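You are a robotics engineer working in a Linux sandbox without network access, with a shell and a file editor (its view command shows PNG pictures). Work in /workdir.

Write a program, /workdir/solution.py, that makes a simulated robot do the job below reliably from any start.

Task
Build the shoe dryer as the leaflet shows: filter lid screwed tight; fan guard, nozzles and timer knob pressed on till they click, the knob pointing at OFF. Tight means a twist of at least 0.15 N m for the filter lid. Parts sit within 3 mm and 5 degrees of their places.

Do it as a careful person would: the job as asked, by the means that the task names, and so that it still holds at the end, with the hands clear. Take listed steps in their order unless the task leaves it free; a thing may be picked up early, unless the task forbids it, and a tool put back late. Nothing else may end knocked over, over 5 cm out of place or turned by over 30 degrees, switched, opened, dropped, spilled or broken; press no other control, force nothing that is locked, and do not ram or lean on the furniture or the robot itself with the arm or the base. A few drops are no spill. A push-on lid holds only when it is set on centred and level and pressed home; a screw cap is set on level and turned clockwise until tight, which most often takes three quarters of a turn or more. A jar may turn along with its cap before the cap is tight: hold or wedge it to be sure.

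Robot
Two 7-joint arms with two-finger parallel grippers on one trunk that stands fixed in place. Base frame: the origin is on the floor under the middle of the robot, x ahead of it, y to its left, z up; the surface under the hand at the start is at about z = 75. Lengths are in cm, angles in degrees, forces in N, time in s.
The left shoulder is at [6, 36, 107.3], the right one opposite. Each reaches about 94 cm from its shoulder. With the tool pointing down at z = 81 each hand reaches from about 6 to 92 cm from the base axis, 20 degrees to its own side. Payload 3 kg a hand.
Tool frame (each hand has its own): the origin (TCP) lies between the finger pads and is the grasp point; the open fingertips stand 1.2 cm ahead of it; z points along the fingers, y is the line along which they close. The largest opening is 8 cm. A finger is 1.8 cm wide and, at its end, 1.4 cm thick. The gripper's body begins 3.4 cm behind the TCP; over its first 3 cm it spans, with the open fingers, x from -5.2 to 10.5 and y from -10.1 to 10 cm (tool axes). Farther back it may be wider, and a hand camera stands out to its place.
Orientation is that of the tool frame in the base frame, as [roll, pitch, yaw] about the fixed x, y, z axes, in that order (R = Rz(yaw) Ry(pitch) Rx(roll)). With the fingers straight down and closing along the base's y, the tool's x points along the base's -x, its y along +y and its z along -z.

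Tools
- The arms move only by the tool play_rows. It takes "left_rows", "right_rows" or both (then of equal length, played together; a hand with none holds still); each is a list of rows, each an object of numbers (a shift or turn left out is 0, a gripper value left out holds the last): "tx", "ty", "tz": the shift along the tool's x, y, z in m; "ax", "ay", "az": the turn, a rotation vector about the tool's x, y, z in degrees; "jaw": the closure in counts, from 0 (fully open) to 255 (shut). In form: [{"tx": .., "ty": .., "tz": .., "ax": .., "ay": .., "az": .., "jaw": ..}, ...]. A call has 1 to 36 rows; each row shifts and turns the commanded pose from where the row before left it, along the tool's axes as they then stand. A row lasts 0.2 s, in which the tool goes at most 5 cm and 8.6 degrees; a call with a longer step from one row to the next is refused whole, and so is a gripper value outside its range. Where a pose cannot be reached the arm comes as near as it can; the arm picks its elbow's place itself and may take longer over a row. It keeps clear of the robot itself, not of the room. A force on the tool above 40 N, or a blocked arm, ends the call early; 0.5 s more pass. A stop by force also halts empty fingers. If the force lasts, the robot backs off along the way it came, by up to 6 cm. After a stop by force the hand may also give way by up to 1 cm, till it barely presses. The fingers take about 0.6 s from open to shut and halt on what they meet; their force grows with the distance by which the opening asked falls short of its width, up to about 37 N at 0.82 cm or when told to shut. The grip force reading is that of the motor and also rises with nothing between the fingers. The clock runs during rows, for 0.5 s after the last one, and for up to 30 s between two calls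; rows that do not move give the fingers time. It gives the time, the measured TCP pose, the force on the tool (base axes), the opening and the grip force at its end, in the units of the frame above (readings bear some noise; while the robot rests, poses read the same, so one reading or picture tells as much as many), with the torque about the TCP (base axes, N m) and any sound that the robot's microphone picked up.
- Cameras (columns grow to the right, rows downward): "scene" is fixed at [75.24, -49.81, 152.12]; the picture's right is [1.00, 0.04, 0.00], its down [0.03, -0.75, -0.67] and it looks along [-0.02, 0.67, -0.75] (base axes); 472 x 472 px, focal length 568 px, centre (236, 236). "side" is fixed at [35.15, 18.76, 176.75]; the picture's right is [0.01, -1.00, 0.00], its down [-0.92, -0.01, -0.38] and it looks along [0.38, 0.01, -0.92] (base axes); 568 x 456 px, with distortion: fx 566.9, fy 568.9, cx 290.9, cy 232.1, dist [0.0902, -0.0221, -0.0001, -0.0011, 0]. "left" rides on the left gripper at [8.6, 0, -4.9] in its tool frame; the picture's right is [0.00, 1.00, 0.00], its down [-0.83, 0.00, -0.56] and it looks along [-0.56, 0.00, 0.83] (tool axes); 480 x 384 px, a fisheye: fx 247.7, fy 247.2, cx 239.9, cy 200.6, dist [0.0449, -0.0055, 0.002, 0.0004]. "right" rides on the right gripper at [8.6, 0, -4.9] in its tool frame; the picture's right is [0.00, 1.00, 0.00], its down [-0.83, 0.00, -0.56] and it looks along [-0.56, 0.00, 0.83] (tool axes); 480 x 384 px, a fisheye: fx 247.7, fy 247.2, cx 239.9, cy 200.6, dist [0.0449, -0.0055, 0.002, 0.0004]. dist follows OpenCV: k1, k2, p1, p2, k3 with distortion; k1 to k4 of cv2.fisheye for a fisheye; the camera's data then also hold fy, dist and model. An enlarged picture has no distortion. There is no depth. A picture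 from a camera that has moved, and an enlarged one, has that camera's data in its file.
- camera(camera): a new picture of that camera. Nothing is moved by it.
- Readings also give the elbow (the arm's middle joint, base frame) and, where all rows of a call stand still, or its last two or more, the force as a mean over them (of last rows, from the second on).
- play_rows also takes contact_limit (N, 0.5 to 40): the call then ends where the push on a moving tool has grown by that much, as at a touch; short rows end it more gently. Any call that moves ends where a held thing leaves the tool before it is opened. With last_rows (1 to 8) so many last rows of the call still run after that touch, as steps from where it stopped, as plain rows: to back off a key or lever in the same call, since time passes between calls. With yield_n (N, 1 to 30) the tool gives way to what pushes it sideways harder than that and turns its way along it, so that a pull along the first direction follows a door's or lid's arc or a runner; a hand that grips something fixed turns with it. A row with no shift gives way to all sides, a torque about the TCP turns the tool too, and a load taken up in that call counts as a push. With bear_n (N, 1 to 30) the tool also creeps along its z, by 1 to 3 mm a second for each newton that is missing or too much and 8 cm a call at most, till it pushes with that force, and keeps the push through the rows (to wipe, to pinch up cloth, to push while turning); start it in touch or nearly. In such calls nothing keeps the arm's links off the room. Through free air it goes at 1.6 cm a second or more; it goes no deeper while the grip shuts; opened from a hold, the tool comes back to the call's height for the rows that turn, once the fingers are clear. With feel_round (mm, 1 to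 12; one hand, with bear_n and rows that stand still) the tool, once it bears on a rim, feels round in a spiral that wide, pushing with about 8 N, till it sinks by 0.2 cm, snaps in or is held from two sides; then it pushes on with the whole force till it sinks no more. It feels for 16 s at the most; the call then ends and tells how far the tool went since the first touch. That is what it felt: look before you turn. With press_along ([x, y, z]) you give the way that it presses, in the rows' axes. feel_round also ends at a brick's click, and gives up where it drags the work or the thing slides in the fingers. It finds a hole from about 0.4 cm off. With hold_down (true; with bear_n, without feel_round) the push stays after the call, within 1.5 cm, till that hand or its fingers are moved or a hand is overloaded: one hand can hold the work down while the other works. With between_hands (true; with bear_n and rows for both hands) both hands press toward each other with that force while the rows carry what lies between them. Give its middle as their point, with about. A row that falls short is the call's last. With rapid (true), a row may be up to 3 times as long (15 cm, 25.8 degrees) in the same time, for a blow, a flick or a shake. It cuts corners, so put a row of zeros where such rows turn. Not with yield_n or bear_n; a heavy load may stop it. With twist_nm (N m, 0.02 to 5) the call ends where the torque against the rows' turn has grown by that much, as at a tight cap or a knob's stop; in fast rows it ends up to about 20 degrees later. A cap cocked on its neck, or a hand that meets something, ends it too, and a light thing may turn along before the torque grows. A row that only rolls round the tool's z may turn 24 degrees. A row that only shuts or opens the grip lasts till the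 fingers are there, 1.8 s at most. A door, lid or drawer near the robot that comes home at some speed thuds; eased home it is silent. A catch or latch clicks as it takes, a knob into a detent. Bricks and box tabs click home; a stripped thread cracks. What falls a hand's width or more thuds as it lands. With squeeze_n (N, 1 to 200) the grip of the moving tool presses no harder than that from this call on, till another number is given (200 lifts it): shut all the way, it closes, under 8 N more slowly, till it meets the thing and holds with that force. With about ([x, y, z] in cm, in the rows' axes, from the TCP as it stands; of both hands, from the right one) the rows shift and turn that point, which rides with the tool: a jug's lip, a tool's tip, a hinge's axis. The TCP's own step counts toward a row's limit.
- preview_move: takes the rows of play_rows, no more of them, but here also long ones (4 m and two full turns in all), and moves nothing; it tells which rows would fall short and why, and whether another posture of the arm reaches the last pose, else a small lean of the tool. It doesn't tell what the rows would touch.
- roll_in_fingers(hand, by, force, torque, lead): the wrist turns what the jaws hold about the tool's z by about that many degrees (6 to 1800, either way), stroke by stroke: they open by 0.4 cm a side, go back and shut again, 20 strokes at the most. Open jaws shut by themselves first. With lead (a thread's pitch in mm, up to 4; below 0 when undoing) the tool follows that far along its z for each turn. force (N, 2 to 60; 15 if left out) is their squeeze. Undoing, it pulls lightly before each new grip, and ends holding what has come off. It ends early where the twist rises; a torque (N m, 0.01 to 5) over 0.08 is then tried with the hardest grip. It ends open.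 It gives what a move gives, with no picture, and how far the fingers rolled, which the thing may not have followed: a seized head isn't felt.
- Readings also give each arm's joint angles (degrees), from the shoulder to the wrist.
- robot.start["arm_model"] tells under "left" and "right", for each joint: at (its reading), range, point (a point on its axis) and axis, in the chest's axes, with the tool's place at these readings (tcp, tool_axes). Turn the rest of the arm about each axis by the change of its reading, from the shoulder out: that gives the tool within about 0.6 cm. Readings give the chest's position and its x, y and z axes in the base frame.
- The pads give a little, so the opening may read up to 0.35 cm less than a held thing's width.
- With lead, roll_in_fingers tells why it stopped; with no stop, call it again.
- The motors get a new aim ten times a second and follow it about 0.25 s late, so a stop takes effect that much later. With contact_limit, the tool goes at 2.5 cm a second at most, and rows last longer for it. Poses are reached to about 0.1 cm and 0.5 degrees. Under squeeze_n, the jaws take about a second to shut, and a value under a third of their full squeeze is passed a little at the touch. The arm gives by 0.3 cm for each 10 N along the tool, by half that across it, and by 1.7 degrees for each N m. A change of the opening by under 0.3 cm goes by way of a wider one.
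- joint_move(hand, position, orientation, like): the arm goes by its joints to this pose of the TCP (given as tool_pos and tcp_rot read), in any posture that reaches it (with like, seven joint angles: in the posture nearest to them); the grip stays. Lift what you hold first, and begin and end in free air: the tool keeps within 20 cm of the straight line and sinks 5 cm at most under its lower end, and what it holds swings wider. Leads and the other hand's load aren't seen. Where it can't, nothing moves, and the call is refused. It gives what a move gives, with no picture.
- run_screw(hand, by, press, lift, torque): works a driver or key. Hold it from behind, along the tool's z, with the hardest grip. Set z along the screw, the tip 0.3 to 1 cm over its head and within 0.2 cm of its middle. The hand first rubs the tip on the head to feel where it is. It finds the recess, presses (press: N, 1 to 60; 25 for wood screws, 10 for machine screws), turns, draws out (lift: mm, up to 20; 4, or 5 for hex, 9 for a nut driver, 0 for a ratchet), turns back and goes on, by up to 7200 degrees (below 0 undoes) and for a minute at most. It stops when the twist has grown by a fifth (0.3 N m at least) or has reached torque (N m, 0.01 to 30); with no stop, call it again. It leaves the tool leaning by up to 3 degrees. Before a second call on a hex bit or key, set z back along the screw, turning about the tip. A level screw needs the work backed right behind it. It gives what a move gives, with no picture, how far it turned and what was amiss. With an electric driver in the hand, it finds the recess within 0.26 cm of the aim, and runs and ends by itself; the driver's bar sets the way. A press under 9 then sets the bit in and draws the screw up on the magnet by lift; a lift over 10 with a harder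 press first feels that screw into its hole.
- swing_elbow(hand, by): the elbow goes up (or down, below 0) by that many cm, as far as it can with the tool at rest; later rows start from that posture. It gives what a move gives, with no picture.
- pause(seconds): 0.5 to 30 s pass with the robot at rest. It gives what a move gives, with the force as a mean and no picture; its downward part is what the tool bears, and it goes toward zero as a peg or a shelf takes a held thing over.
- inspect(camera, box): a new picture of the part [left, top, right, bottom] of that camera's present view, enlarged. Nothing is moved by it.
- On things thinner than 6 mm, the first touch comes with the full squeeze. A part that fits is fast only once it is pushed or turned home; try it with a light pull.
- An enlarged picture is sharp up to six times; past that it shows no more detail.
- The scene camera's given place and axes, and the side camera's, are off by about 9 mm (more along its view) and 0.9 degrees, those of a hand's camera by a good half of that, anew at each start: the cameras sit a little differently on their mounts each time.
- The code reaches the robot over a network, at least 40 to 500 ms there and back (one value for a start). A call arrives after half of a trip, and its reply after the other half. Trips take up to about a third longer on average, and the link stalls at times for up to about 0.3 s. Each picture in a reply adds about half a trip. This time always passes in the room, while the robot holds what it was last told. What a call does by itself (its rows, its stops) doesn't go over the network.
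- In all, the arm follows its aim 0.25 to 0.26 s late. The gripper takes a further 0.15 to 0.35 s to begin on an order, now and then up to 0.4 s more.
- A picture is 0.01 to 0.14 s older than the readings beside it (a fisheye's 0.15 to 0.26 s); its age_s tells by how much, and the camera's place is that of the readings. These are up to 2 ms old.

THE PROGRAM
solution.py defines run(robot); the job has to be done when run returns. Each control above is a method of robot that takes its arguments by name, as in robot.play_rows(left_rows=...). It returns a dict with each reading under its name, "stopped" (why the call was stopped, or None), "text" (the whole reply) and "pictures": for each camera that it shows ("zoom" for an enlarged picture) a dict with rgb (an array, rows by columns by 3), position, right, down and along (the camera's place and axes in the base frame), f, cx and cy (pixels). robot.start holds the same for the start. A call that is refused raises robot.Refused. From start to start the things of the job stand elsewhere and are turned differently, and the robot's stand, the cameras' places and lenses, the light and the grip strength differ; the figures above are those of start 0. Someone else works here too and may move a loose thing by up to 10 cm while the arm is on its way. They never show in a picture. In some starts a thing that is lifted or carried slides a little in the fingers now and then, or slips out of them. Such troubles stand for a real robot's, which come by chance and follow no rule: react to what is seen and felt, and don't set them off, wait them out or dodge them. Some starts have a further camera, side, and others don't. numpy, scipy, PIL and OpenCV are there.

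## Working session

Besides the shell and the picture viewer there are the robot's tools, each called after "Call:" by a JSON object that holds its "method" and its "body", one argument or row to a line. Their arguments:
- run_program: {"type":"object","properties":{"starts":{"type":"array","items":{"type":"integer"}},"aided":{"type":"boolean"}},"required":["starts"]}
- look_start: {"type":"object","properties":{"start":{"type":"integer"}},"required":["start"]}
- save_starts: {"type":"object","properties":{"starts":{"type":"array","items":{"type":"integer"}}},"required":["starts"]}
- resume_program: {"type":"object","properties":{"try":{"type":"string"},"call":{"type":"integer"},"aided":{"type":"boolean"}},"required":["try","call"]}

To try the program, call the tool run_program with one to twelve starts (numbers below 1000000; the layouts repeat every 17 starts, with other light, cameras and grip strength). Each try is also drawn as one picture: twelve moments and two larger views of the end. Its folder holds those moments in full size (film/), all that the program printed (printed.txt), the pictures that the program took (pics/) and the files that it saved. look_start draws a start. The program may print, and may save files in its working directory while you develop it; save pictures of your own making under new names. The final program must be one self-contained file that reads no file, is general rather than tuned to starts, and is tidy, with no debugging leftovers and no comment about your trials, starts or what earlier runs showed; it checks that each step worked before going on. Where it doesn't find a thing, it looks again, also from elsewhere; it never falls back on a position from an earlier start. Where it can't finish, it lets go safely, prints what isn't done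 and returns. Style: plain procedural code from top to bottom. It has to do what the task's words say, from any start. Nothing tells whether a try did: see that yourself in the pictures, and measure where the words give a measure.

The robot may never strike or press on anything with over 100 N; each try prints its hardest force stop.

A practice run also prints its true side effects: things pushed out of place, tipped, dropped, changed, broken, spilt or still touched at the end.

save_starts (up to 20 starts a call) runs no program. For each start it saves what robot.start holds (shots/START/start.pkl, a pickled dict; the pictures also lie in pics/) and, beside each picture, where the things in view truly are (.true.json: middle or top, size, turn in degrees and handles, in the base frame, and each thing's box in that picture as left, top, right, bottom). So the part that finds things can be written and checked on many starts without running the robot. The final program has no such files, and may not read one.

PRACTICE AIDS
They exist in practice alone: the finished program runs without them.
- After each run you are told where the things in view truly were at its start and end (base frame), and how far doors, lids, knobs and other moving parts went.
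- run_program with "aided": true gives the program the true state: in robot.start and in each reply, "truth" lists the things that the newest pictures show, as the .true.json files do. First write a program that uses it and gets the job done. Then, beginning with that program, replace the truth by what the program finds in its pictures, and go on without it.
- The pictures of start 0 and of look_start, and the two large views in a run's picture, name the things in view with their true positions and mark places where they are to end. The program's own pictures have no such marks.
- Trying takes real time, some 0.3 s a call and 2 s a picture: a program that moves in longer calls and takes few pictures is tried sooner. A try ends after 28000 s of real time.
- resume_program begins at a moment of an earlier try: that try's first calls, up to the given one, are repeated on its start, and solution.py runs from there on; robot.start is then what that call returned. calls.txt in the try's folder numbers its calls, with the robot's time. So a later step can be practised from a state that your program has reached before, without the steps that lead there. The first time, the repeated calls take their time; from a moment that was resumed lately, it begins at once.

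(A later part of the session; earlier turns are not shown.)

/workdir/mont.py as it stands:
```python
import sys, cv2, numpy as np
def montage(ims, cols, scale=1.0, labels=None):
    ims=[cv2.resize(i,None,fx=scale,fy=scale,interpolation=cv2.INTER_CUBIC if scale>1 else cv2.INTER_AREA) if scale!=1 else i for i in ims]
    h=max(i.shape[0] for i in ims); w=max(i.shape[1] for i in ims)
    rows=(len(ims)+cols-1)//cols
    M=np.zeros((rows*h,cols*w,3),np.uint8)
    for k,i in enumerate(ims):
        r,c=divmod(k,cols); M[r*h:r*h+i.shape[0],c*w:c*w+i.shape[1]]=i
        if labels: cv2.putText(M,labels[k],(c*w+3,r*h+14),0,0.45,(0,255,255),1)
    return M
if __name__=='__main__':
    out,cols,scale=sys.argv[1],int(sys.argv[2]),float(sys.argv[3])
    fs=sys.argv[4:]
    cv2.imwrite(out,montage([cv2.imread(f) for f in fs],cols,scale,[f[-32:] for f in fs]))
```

Call:
{"method": "run_program", "body": {
  "starts": [0],
  "aided": true
}}

```text
start 0: the program ran to its end; ended at 139 s after 125 calls; force stops 0; side effects: none; picture: runs/005_start0/film.png
truly, at the start (base frame, cm): dryer base middle [76.6, 19.2, 80.0], turned -89.0 degrees; air tube middle [77.5, 49.5, 83.0], turned -90.0 degrees; drip collar middle [70.0, 54.2, 76.3], turned -90.0 degrees; air tube middle [86.7, -8.1, 83.0], turned -83.0 degrees; drip collar middle [78.7, -4.4, 76.3], turned -83.0 degrees; air tube middle [77.5, 55.7, 83.0], turned -90.0 degrees; drip collar middle [70.0, 45.0, 76.3], turned -90.0 degrees; air tube middle [87.5, -14.2, 83.0], turned -83.0 degrees; drip collar middle [79.8, -13.6, 76.3], turned -83.0 degrees; fan wheel middle [55.1, 45.0, 76.2], turned -90.0 degrees; air filter middle [63.9, -6.3, 77.0], turned -83.0 degrees; nozzle middle [62.0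, 54.2, 78.2], turned -90.0 degrees; nozzle middle [70.7, -5.4, 78.2], turned -83.0 degrees; nozzle middle [62.0, 45.0, 78.2], turned -90.0 degrees; nozzle middle [71.9, -14.6, 78.2], turned -83.0 degrees; fan guard middle [55.1, 54.2, 76.9], turned -90.0 degrees
truly, at the end (base frame, cm): dryer base middle [76.6, 19.2, 80.0], turned -89.0 degrees; air tube middle [77.5, 49.5, 83.0], turned -90.0 degrees; drip collar middle [70.0, 54.2, 76.3], turned -90.0 degrees; air tube middle [86.7, -8.1, 83.0], turned -83.0 degrees; drip collar middle [78.7, -4.4, 76.3], turned -83.0 degrees; air tube middle [77.5, 55.7, 83.0], turned -90.0 degrees; drip collar middle [70.0, 45.0, 76.3], turned -90.0 degrees; air tube middle [87.5, -14.2, 83.0], turned -83.0 degrees; drip collar middle [79.8, -13.6, 76.3], turned -83.0 degrees; fan wheel middle [55.1, 45.0, 76.2], turned -90.0 degrees; air filter middle [63.9, -6.3, 77.0], turned -83.0 degrees; nozzle middle [62.0, 54.2, 78.2], turned -90.0 degrees; nozzle middle [70.7, -5.4, 78.2], turned -83.0 degrees; nozzle middle [62.0, 45.0, 78.2], turned -90.0 degrees; nozzle middle [71.9, -14.6, 78.2], turned -83.0 degrees; fan guard middle [55.1, 54.2, 76.9], turned -90.0 degrees
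.094 0.034 0.1  ] F [0.7, 0.2, -0.2] stop None t 28.7 []
goto left [74. 12. 97.] err [-0.08 -0.22 -0.08] [0.094 0.034 0.3  ] F [-1.2, -0.3, 0.1] stop None t 30.0 []
goto left [ 62.  18. 102.] err [-0.04  0.09  0.  ] [-0.52  -0.299 -0.3  ] F [0.0, -0.1, -0.2] stop None t 39.1 []
goto left [62. 18. 99.] err [0.11 0.09 0.16] [ 0.024  0.36  -0.201] F [-0.4, 0.6, 0.8] stop None t 40.2 []
goto left [ 66.  20. 102.] err [-0.25 -0.04 -0.09] [-0.076  0.114  0.566] F [0.0, -0.2, -1.0] stop None t 49.5 []
goto left [66. 20. 88.] err [-0.15  0.05 -0.2 ] [ 0.057 -0.213 -0.166] F [-0.7, 0.1, -0.5] stop None t 51.4 []
goto left [ 68.  49. 102.] err [ 0.38 -0.09  0.27] [ 0.   0.2 -0.2] F [0.6, 0.7, 0.2] stop None t 61.8 []
goto left [ 68.  49. 100.] err [ 0.09 -0.19 -0.1 ] [ 0.201 -0.199  0.3  ] F [-0.1, 1.8, -1.0] stop None t 63.2 []
goto left [ 62.  44. 102.] err [ 0.01  0.16 -0.12] [ 0.094 -0.034  0.   ] F [-0.1, -0.5, -0.5] stop None t 70.6 []
goto left [62. 44. 92.] err [-0.26  0.13  0.35] [ 0.094 -0.034  0.   ] F [-0.9, -0.3, 0.1] stop None t 72.1 []
goto left [ 46.  44. 102.] err [ 0.16 -0.42 -0.31] [-0.216  0.028  0.048] F [-0.6, 0.6, -1.2] stop None t 80.3 []
goto left [46. 44. 84.] err [ 0.04 -0.08  0.54] [-0.125  0.061  0.074] F [0.3, -1.0, 0.4] stop None t 82.3 []
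goto left [ 46.  44. 105.] err [ 0.06  0.35 -0.27] [ 0.099 -0.3   -0.2  ] F [0.6, -0.1, -0.2] stop None t 89.7 []
goto right [ 72.   4. 102.] err [-0.13  0.18  0.37] [-0.1  0.1 -0.1] F [-0.3, 0.2, 0.1] stop None t 93.0 []
goto right [ 72.   4. 100.] err [-0.04  0.13 -0.04] [0. 0. 0.] F [-0.1, 0.3, 1.0] stop None t 94.1 []
goto right [ 68.   8. 102.] err [-0.02 -0.11 -0.2 ] [-0.167 -0.377  0.4  ] F [0.6, -0.2, 0.9] stop None t 103.6 []
goto right [68.  8. 98.] err [-0.04  0.05  0.04] [ 0.331  0.144 -0.399] F [-0.5, 0.4, 0.2] stop None t 104.9 []
goto right [ 70.  -8. 102.] err [ 0.01 -0.17  0.09] [0.089 0.205 0.   ] F [-0.3, -0.1, 0.9] stop None t 113.6 []
goto right [70. -8. 98.] err [ 0.1  -0.12 -0.15] [0.088 0.205 0.3  ] F [1.2, -0.9, -0.3] stop None t 115.0 []
goto right [ 78.  -6. 102.] err [0.02 0.1  0.1 ] [-0.52  -0.298  0.295] F [0.5, -0.5, -0.6] stop None t 123.0 []
goto right [78. -6. 99.] err [ 0.03  0.11 -0.04] [ 0.059  0.127 -0.383] F [0.6, 0.2, -0.5] stop None t 124.3 []
goto right [ 54. -10. 102.] err [-0.19 -0.07  0.11] [-0.  -0.2 -0.1] F [-1.1, -0.1, -0.4] stop None t 131.4 []
goto right [ 54. -10.  84.] err [-0.04  0.15 -0.15] [-0.  -0.1 -0. ] F [0.2, -0.7, 0.5] stop None t 133.5 []
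```

```bash
cd /workdir; ls runs/005_start0; python3 - <<'EOF'
import pickle,cv2
from mont import montage
D=pickle.load(open('runs/005_start0/data.pkl','rb'))
print(len(D))
W=[i for i,d in enumerate(D) if 'model' in d]
print(W)
cv2.imwrite('tmp/a.png',montage([D[i]['rgb'][...,::-1] for i in W],4,0.8,[str(i) for i in W]))
EOF
```

```text
calls.txt
data.pkl
film
film.png
pics
printed.txt
solution.py
79
[0, 8, 15, 20, 23, 31, 36, 43, 49, 57, 62, 68, 73]
```

View /workdir/tmp/a.png

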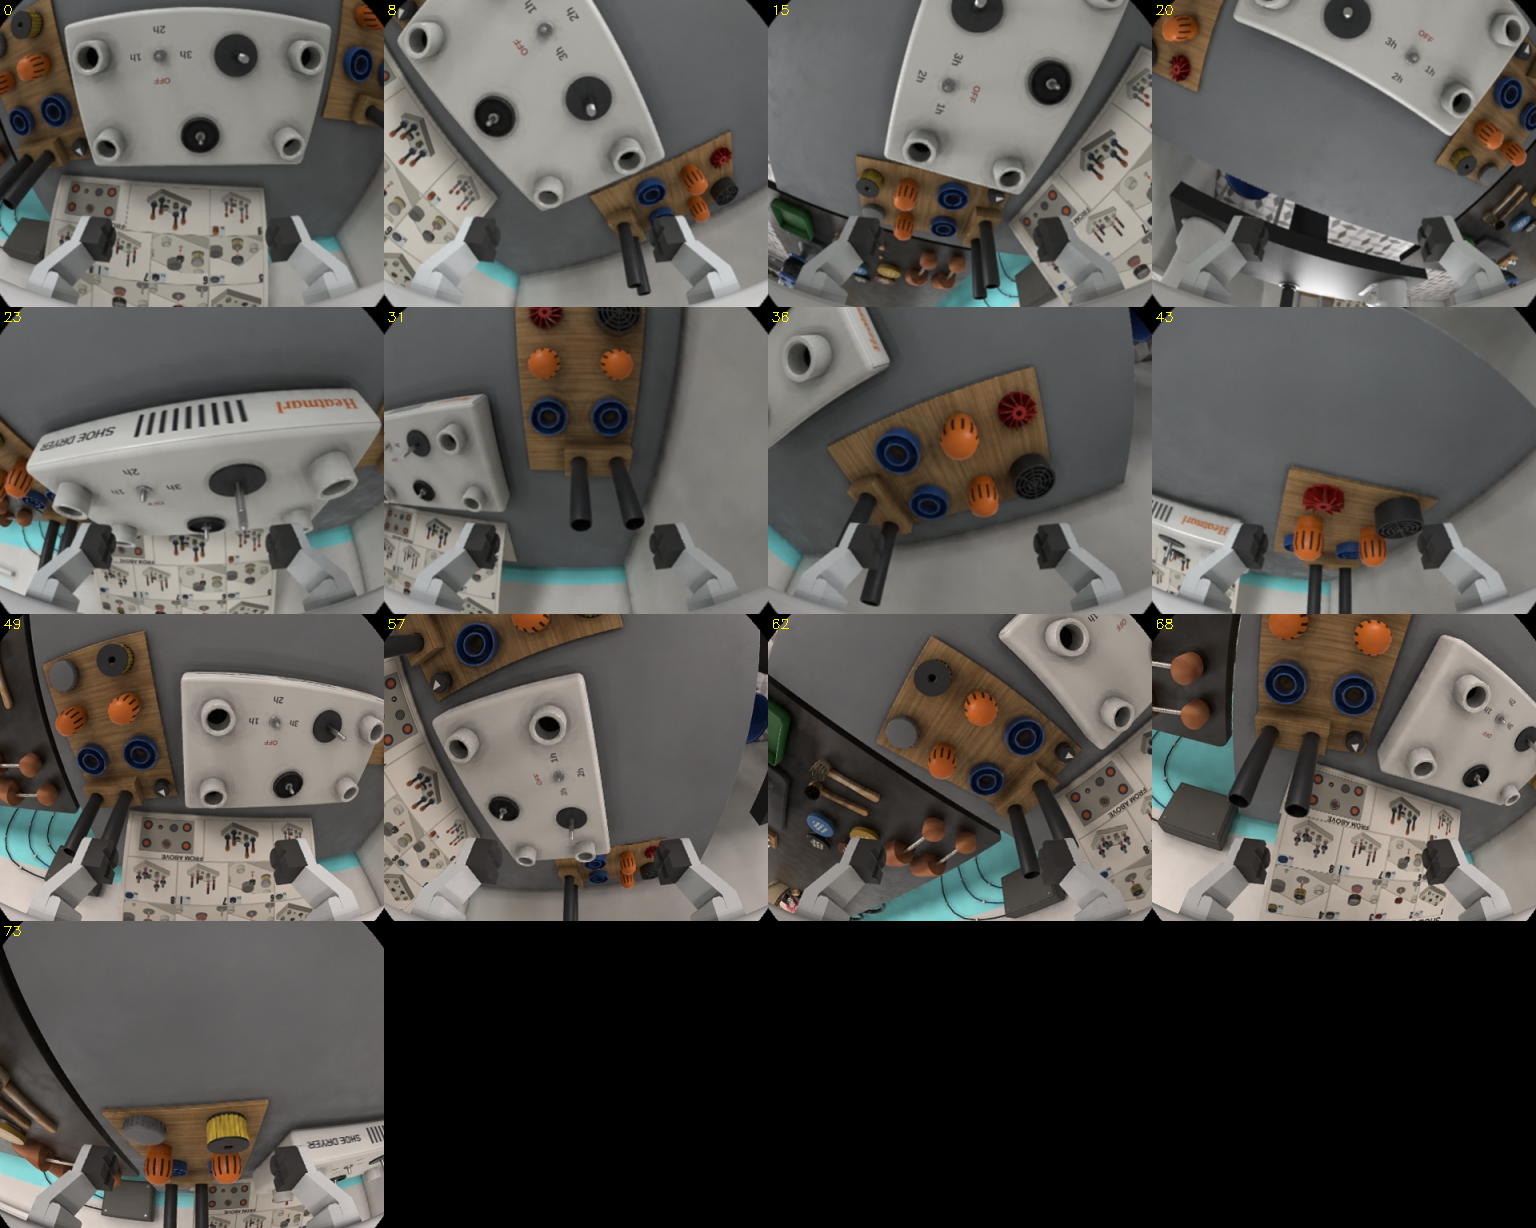

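```bash
cd /workdir; python3 - <<'EOF'
import pickle,cv2
from mont import montage
D=pickle.load(open('runs/005_start0/data.pkl','rb'))
W=[24,25,26,29,44,45,46,74,75]
cv2.imwrite('tmp/a.png',montage([D[i]['rgb'][...,::-1] for i in W],3,1,[str(i) for i in W]))
EOF
```

```text
(no output)
```

View /workdir/tmp/a.png

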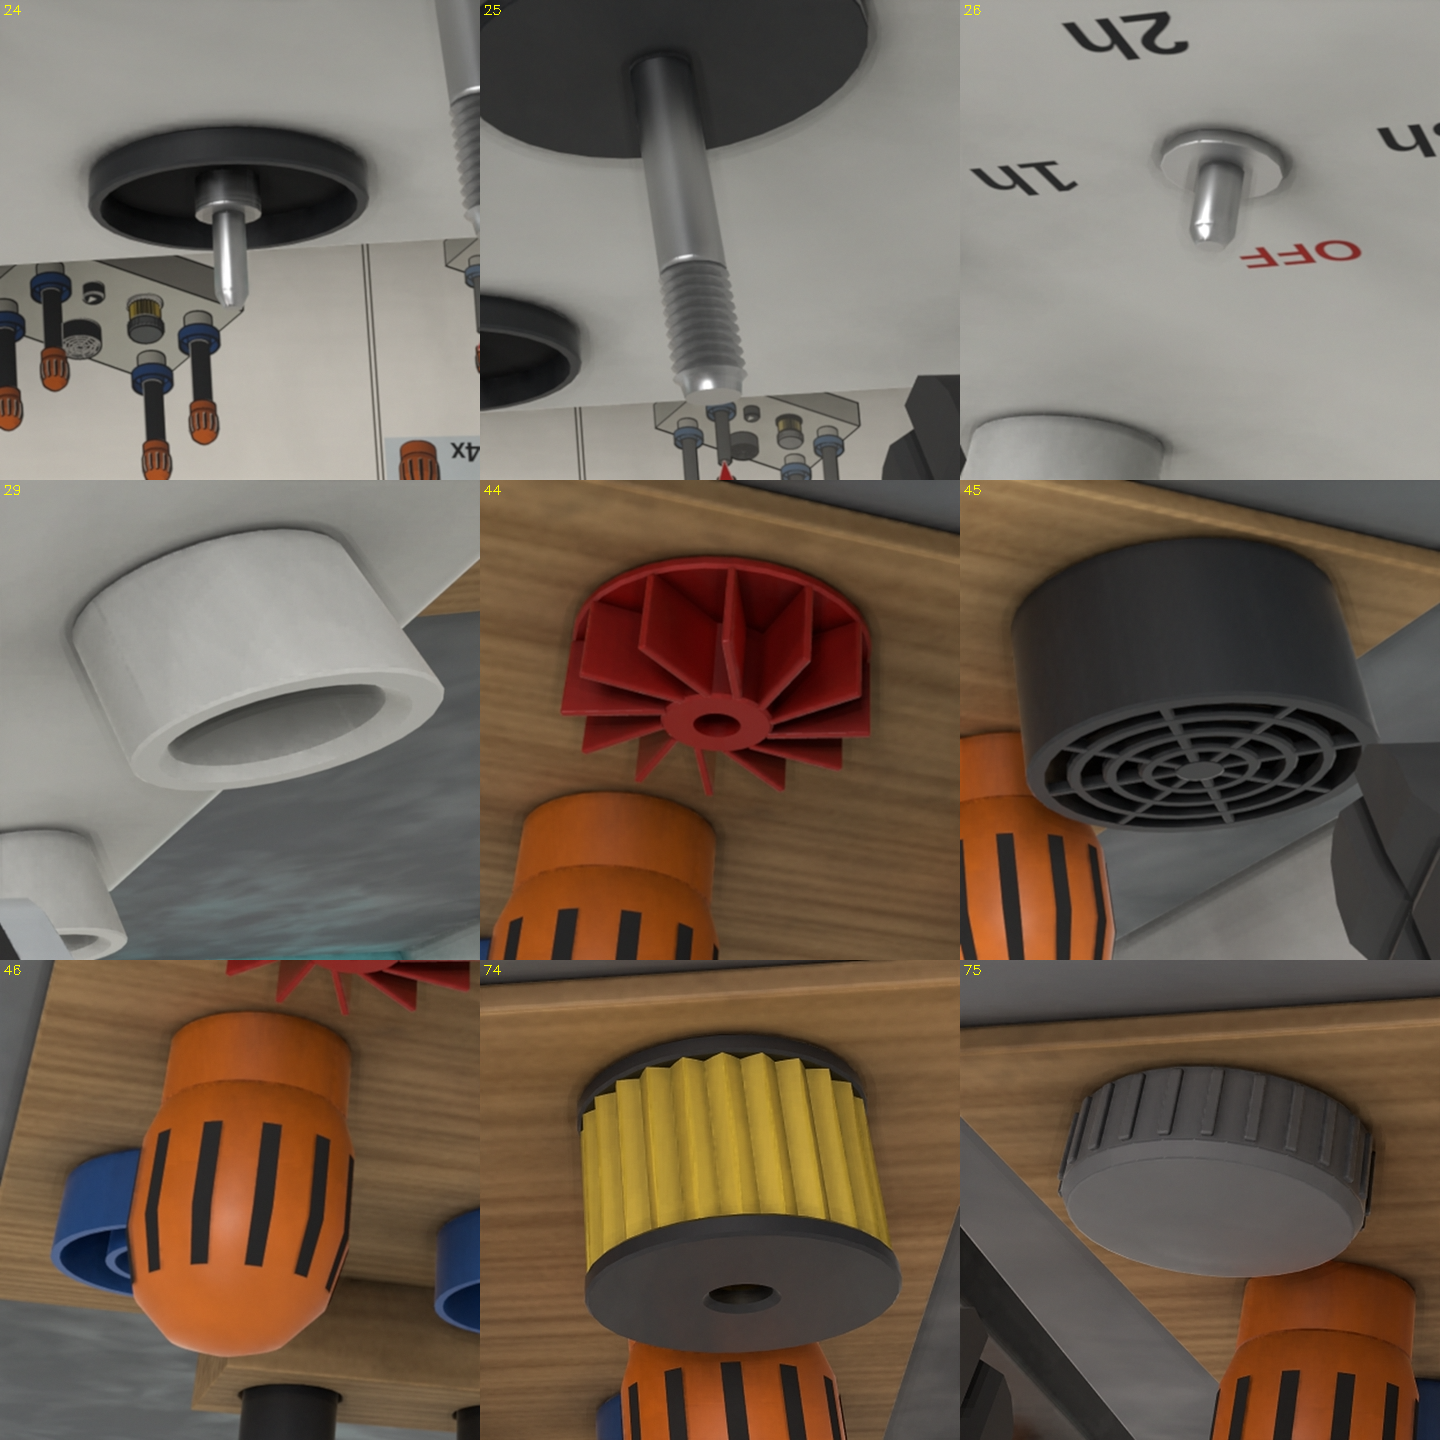

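```bash
cd /workdir; cat > vis0.py <<'EOF'
import numpy as np, cv2, pickle
from scipy.spatial.transform import Rotation as Rot
from scipy.optimize import least_squares
from scipy.ndimage import map_coordinates
np.set_printoptions(precision=3, suppress=True, linewidth=160)
def camframe(pic,cal):
    A=np.c_[pic['right'],pic['down'],pic['along']]
    return pic['position']+A@cal[:3], A@Rot.from_rotvec(cal[3:],degrees=True).as_matrix()
def project(pic,P,cal=np.zeros(6)):
    o,A=camframe(pic,cal)
    x,y,z=((np.atleast_2d(P)-o)@A).T
    if pic.get('model')=='fisheye':
        r=np.hypot(x,y)+1e-9; th=np.arctan2(r,z); k=pic['dist']
        d=th*(1+k[0]*th**2+k[1]*th**4+k[2]*th**6+k[3]*th**8)
        return np.c_[pic['cx']+pic['f']*d*x/r, pic['cy']+pic['fy']*d*y/r]
    return np.c_[pic['cx']+pic['f']*x/z, pic['cy']+pic['f']*y/z]
def ray(pic,uv,cal=np.zeros(6)):
    o,A=camframe(pic,cal); uv=np.atleast_2d(uv).astype(float)
    x=(uv[:,0]-pic['cx'])/pic['f']; y=(uv[:,1]-pic['cy'])/pic.get('fy',pic['f'])
    if pic.get('model')=='fisheye':
        d=np.hypot(x,y)+1e-9; th=d.copy(); k=pic['dist']
        for _ in range(10): th=d/(1+k[0]*th**2+k[1]*th**4+k[2]*th**6+k[3]*th**8)
        v=np.c_[np.sin(th)*x/d,np.sin(th)*y/d,np.cos(th)]
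    else:
        v=np.c_[x,y,np.ones_like(x)]; v/=np.linalg.norm(v,axis=1)[:,None]
    return o, v@A.T
def onplane(pic,uv,z,cal=np.zeros(6)):
    o,v=ray(pic,uv,cal); return o+v*((z-o[2])/v[:,2])[:,None]
def tri(obs):
    A=np.zeros((3,3)); b=np.zeros(3)
    for pic,uv,cal in obs:
        o,v=ray(pic,uv,cal); M=np.eye(3)-np.outer(v[0],v[0]); A+=M; b+=M@o
    return np.linalg.solve(A,b)
EOF
python3 - <<'EOF'
from vis0 import *
from mont import montage
D=pickle.load(open('runs/005_start0/data.pkl','rb'))
# rectify top views
ims=[]
for i in (0,8,15,49):
  for z in (80,):
    xs=np.arange(90,63,-0.05); ys=np.arange(38,0,-0.05)
    X,Y=np.meshgrid(xs,ys,indexing='ij')
    uv=project(D[i],np.c_[X.ravel(),Y.ravel(),np.full(X.size,z)]).reshape(*X.shape,2).astype(np.float32)
    ims.append(cv2.remap(D[i]['rgb'][...,::-1].copy(),uv[...,0],uv[...,1],cv2.INTER_CUBIC))
cv2.imwrite('tmp/a.png',montage(ims,2,1))
EOF
```

```text
(no output)
```

View /workdir/tmp/a.png

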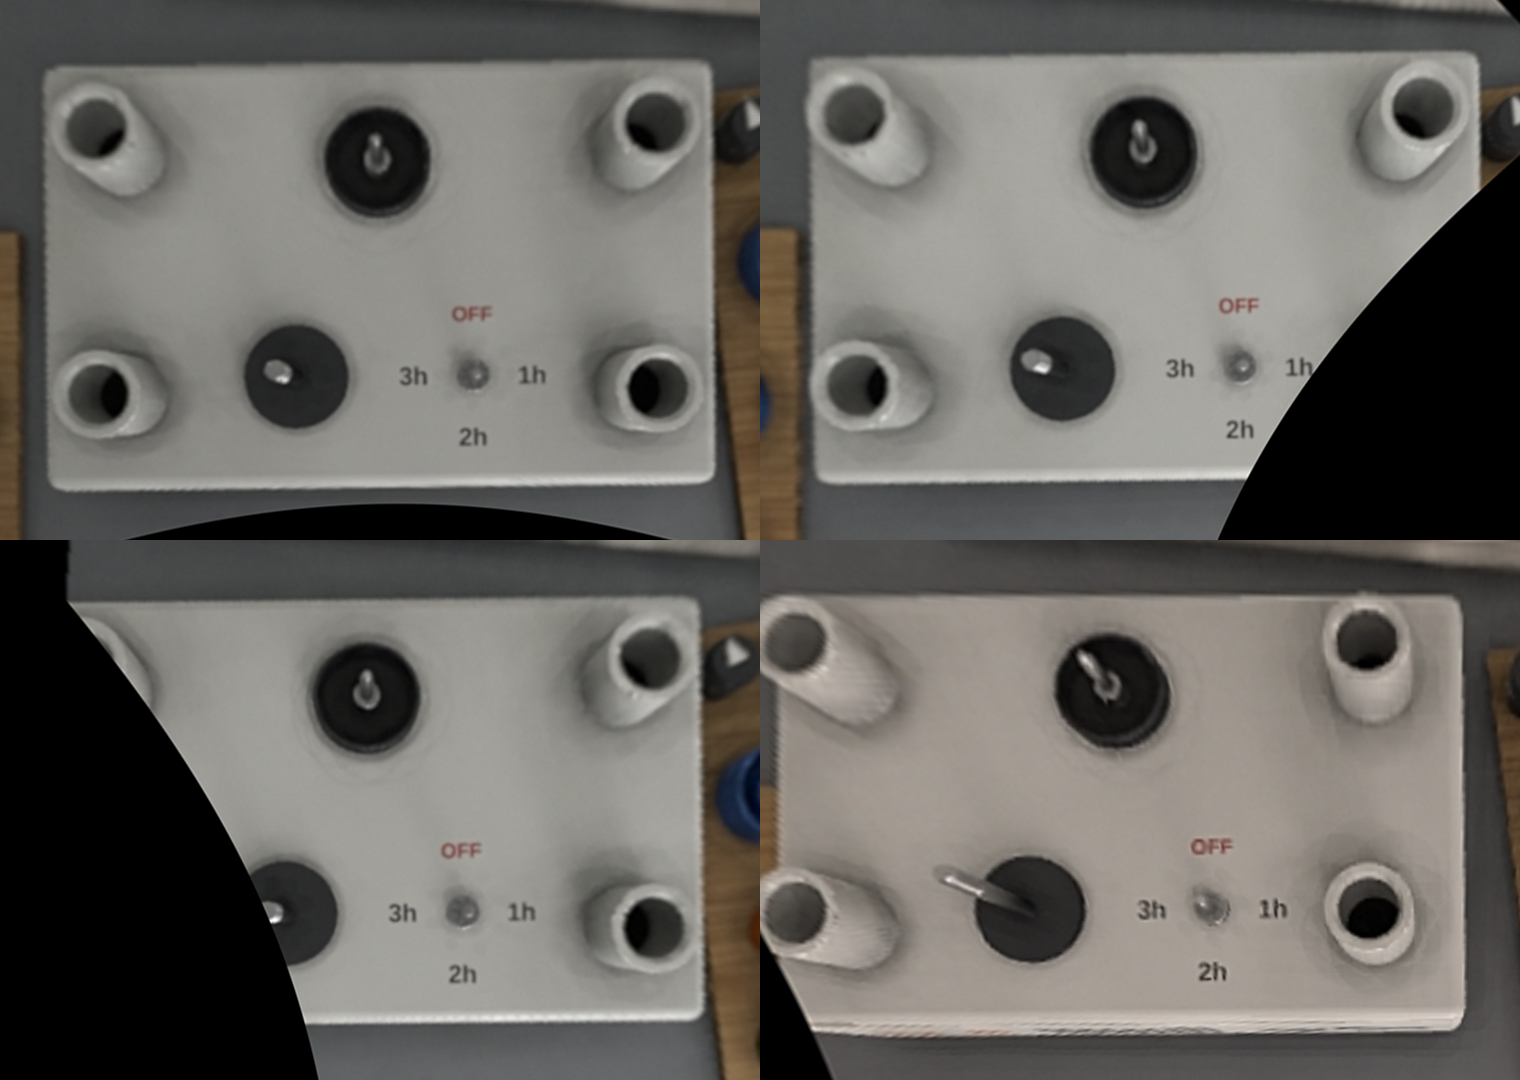

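```bash
cd /workdir; cat > tmp/ba_base.py <<'EOF'
import sys; sys.path.insert(0,'/workdir')
from vis0 import *
from mont import montage
D=pickle.load(open('runs/005_start0/data.pkl','rb'))
for d in D: d['g']=cv2.GaussianBlur(d['rgb'].astype(np.float32).mean(2),(0,0),0.8)
P=dict(x=76.6,y=19.2,yaw=1.0,top=80.2,su=6.0,sv=13.0,sri=1.4,szi=82.5,sro=2.0,szo=82.7,wu=5.7,wr=2.55,wz=80.8,wr2=2.5,fu=-5.0,fv=4.3,fr=2.6,fz=80.25,ku=-5.0,kv=-4.4,kr=0.8,kz=80.35)
for h in 'lr':
    for i in range(6): P[h+str(i)]=0.
P['l0']=0.0
names=list(P); x=np.array([P[n] for n in names])
def circles(P):
    c,s=np.cos(np.radians(P['yaw'])),np.sin(np.radians(P['yaw']))
    W=lambda u,v,z: np.array([P['x']+c*u-s*v,P['y']+s*u+c*v,z])
    L=[]
    for a in (1,-1):
        for b in (1,-1):
            L.append((W(a*P['su'],b*P['sv'],P['szi']),P['sri'],'inner',1))
    L.append((W(P['fu'],P['fv'],P['fz']),P['fr'],'all',1))
    L.append((W(P['wu'],0,P['top']),P['wr'],'near',1))
    L.append((W(P['wu'],0,P['wz']),P['wr2'],'far',1))
    return L
ang=np.arange(48)*2*np.pi/48
U=np.c_[np.cos(ang),np.sin(ang),0*ang]
def cal(P,d): return np.array([P[d['hand'][0]+str(i)] for i in range(6)])
use=[i for i in list(range(0,31))+list(range(49,73))]
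def measure(P,rng):
    M=[]
    for i in use:
        d=D[i]; o,_=camframe(d,cal(P,d))
        for k,(c,r,mode,pol) in enumerate(circles(P)):
            X=c+r*U; v=o-c; el=np.degrees(np.arctan2(v[2],np.hypot(*v[:2]))); f=U@(v*[1,1,0])/np.hypot(*v[:2])
            ok=np.ones(48,bool)
            if mode=='near': ok=f>0.3
            if mode=='far': ok=f<-0.3
            if mode=='inner' and el<50: ok=f<-0.0
            if el<35 and mode=='inner': continue
            if (X-o)[0]@d['along']<3: continue
            uv=project(d,X,cal(P,d)); t=np.roll(uv,-1,0)-np.roll(uv,1,0); n=np.c_[t[:,1],-t[:,0]]; n/=np.linalg.norm(n,axis=1)[:,None]
            n*=np.sign(np.sum(n*(uv-uv.mean(0))))
            sc=d['f']/np.linalg.norm(v); R=max(2.,rng*sc); s=np.arange(-R,R+.01,0.25)
            H,Wd=d['g'].shape
            ok&=(uv[:,0]>R+3)&(uv[:,0]<Wd-R-3)&(uv[:,1]>R+3)&(uv[:,1]<H-R-3)
            if 'model' in d: ok&=uv[:,1]<260
            if ok.sum()<8: continue
            q=uv[ok,None]+s[None,:,None]*n[ok,None]
            prof=map_coordinates(d['g'],[q[...,1]-OFF,q[...,0]-OFF],order=3)
            g=np.gradient(prof,axis=1)*pol; j=g.argmax(1); good=(j>0)&(j<len(s)-1)&(g.max(1)>1.0)
            j=np.clip(j,1,len(s)-2); a=np.arange(len(j))
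            dj=0.5*(g[a,j-1]-g[a,j+1])/(g[a,j-1]-2*g[a,j]+g[a,j+1]-1e-9)
            e=uv[ok]+(s[j]+0.25*dj)[:,None]*n[ok]
            if good.sum()>5: M.append((i,k,np.where(ok)[0][good],e[good],n[ok][good],sc))
    return M
def res(x,M,split=False):
    P=dict(zip(names,x)); C=circles(P); out=[]
    for i,k,idx,e,n,sc in M:
        uv=project(D[i],C[k][0]+C[k][1]*U[idx],cal(P,D[i]))
        out.append(np.sum((uv-e)*n,1)/sc*10)
    return out if split else np.concatenate(out+[(x-x0)*0.01])
OFF=float(sys.argv[1]); x0=x.copy()
for rng in (0.7,0.4,0.25,0.12,0.08):
    M=measure(dict(zip(names,x)),rng)
    s=least_squares(res,x,args=(M,),loss='cauchy',f_scale=rng*2,max_nfev=15); x=s.x
    print(rng,len(s.fun),np.median(np.abs(s.fun)))
P=dict(zip(names,x)); print({k:round(float(v),3) for k,v in P.items()})
pickle.dump(P,open('tmp/P.pkl','wb'))
if len(sys.argv)>2:
  for (i,k,idx,e,n,sc),r in zip(M,res(x,M,True)):
    if 'model' in D[i] or k>3:
        w=np.abs(r)<0.6
        print(i,'W' if 'model' in D[i] else 'z',k,len(r),np.linalg.lstsq(np.c_[n,np.ones(len(n))][w],r[w],rcond=None)[0] if k<5 else np.median(r).round(2))
EOF
python3 tmp/ba_base.py 0.0; python3 tmp/ba_base.py 0.5 v
```

```text
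0.7 1968 0.8336792607910659
0.4 2090 0.49219659338418076
0.25 1990 0.359149020906377
0.12 1916 0.2645805331918303
0.08 1980 0.2366609872773031
{'x': 76.716, 'y': 19.189, 'yaw': 0.548, 'top': 81.049, 'su': 5.851, 'sv': 12.304, 'sri': 1.341, 'szi': 83.274, 'sro': 2.0, 'szo': 82.7, 'wu': 5.202, 'wr': 2.555, 'wz': 81.662, 'wr2': 2.514, 'fu': -5.039, 'fv': 4.03, 'fr': 2.52, 'fz': 81.237, 'ku': -5.0, 'kv': -4.4, 'kr': 0.8, 'kz': 80.35, 'l0': 0.083, 'l1': 0.586, 'l2': -0.007, 'l3': -0.011, 'l4': 0.017, 'l5': 0.091, 'r0': 0.304, 'r1': 0.277, 'r2': -0.013, 'r3': -0.26, 'r4': -1.2, 'r5': -0.089}
0.7 1999 0.692378691759382
0.4 2081 0.36491314689491594
0.25 1981 0.234395767861466
0.12 1888 0.17515558045854562
0.08 1960 0.16716051343938346
{'x': 76.68, 'y': 19.198, 'yaw': 0.641, 'top': 80.984, 'su': 5.823, 'sv': 12.258, 'sri': 1.332, 'szi': 83.178, 'sro': 2.0, 'szo': 82.7, 'wu': 5.189, 'wr': 2.547, 'wz': 81.504, 'wr2': 2.525, 'fu': -5.01, 'fv': 4.012, 'fr': 2.505, 'fz': 81.141, 'ku': -5.0, 'kv': -4.4, 'kr': 0.8, 'kz': 80.35, 'l0': 0.062, 'l1': 0.506, 'l2': 0.138, 'l3': 0.074, 'l4': 0.07, 'l5': 0.031, 'r0': 0.247, 'r1': 0.393, 'r2': 0.096, 'r3': 0.208, 'r4': -1.086, 'r5': -0.116}
0 W 0 24 [ 0.135  0.25  -0.012]
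0 W 1 48 [0.205 0.096 0.217]
0 W 2 48 [0.044 0.018 0.183]
0 W 3 48 [ 0.002 -0.064  0.27 ]
0 W 4 48 [0.103 0.007 0.071]
0 W 5 19 0.16
0 W 6 19 0.42
1 z 5 19 0.01
1 z 6 18 -0.16
2 z 4 36 [-0.045 -0.097 -0.047]
8 W 0 24 [ 0.027  0.214 -0.005]
8 W 1 24 [ 0.189 -0.25   0.3  ]
8 W 2 48 [0.079 0.155 0.144]
8 W 4 48 [0.117 0.275 0.013]
8 W 5 20 0.13
8 W 6 20 0.36
9 z 5 19 -0.02
9 z 6 19 -0.24
10 z 4 33 [ 0.011  0.057 -0.127]
15 W 1 24 [0.096 0.297 0.173]
15 W 3 48 [0.177 0.154 0.253]
15 W 4 27 [0.037 0.092 0.052]
15 W 5 19 -0.02
15 W 6 19 0.43
16 z 5 17 -0.06
16 z 6 15 -0.16
20 W 1 24 [-0.241 -0.187  0.325]
20 W 3 48 [ 0.004 -0.144  0.253]
20 W 4 33 [-0.046 -0.165  0.141]
23 W 4 30 [ 0.037  0.189 -0.129]
24 z 5 19 -0.74
24 z 6 17 -0.05
25 z 4 20 [-0.108 -0.143 -0.101]
49 W 1 24 [ 0.073 -0.158  0.067]
49 W 2 13 [ 0.072 -0.208 -0.221]
49 W 3 30 [-0.743  0.295  0.071]
49 W 4 48 [-0.316  0.203 -0.028]
49 W 5 19 -0.01
49 W 6 19 0.32
54 z 5 19 0.03
54 z 6 19 0.01
55 z 4 16 [ 0.171 -0.125  0.001]
57 W 1 9 [ 4.61  -9.918 10.574]
57 W 3 48 [-0.232  0.077 -0.168]
57 W 4 28 [ 2.402  1.554 -0.802]
57 W 5 13 0.35
57 W 6 13 0.04
59 z 5 13 -0.58
59 z 6 7 -0.25
60 z 4 12 [ 1.51   0.531 -1.041]
62 W 1 9 [-2.042  5.92  -5.586]
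62 W 3 28 [ 0.14   0.02  -0.032]
68 W 1 20 [-2.057 -3.041  3.15 ]
68 W 3 13 [ 0.516 -0.242 -0.153]
68 W 4 31 [-0.343  0.28  -0.465]
68 W 5 19 0.02
68 W 6 18 0.37
71 z 5 19 0.04
71 z 6 18 -0.03
```

```bash
cd /workdir; cat > tmp/ba2.py <<'EOF'
import sys; sys.path.insert(0,'/workdir')
from vis0 import *
from mont import montage
D=pickle.load(open('runs/005_start0/data.pkl','rb'))
P=pickle.load(open('tmp/P.pkl','rb'))
def cal(d): return np.array([P[d['hand'][0]+str(i)] for i in range(6)])
def side(i,c,z0,w=3.2,h=6.5,res=0.0125):
    """vertical plane through the axis, with a ruler"""
    d=D[i]; o,_=camframe(d,cal(d)); v=np.r_[np.array(c)-o[:2],0]; v/=np.linalg.norm(v); s=np.array([v[1],-v[0],0])
    a=np.arange(-w,w,res); z=np.arange(h-1.5,-1.5,-res); Z,A=np.meshgrid(z,a,indexing='ij')
    X=np.r_[c,z0]+A.reshape(-1,1)*s+Z.reshape(-1,1)*np.array([0,0,1.])
    uv=project(d,X,cal(d)).reshape(*A.shape,2).astype(np.float32)-0.5
    im=cv2.remap(d['rgb'][...,::-1].copy(),uv[...,0],uv[...,1],cv2.INTER_CUBIC)
    return im
def draw(i,c,z0,rings,scale=2):
    d=D[i]; im=cv2.resize(d['rgb'][...,::-1].copy(),None,fx=scale,fy=scale,interpolation=cv2.INTER_CUBIC)
    ang=np.arange(40)*2*np.pi/40
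    for r,z in rings:
        uv=project(d,np.c_[c[0]+r*np.cos(ang),c[1]+r*np.sin(ang),0*ang+z0+z],cal(d))*scale-0.5
        for u in uv: cv2.circle(im,tuple(np.round(u*16).astype(int)),16,(0,255,0),-1,cv2.LINE_AA,4)
    return im
c,s=np.cos(np.radians(P['yaw'])),np.sin(np.radians(P['yaw']))
W=lambda u,v: np.array([P['x']+c*u-s*v,P['y']+s*u+c*v])
if __name__=='__main__':
    S=1.1
    ims=[draw(24,W(5.2,0),81,[(2.55,0),(2.55,0.6),(2.3,.6),(.55,.7),(.28,2.0),(.13,2.25)],S),
     draw(25,W(-5,4),81,[(2.5,.15),(.4,.15),(.4,2.7),(.3,4.0)],S),
     draw(26,W(-5,-4),81,[(.8,0),(.8,.15),(.3,.15),(.3,1.1),(.15,1.3)],S),
     draw(29,W(-5.8,12.25),81,[(2,0),(2,2.4),(1.65,2.4),(1.35,2.15)],S),
     draw(44,[55.1,45],75.5,[(2.15,0),(2.2,1.4),(.7,1.4),(.3,1.4)],S),
     draw(45,[55.1,54.2],75.5,[(2.9,0),(2.9,2.8),(.4,2.8)],S),
     draw(46,[62,45],75.5,[(1.65,0),(1.65,1.2),(1.95,2.2),(1.95,3.6),(1.5,4.7),(.7,5.4)],S),
     draw(74,[63.9,-6.3],75.5,[(2.2,0),(2.2,3),(.55,3)],S),
     draw(75,[65.02,-15.43],75.5,[(2.4,0),(2.4,1.1),(2.2,1.3)],S)]
    cv2.imwrite('tmp/a.png',montage(ims,3,1))
EOF
python3 tmp/ba2.py
```

```text
(no output)
```

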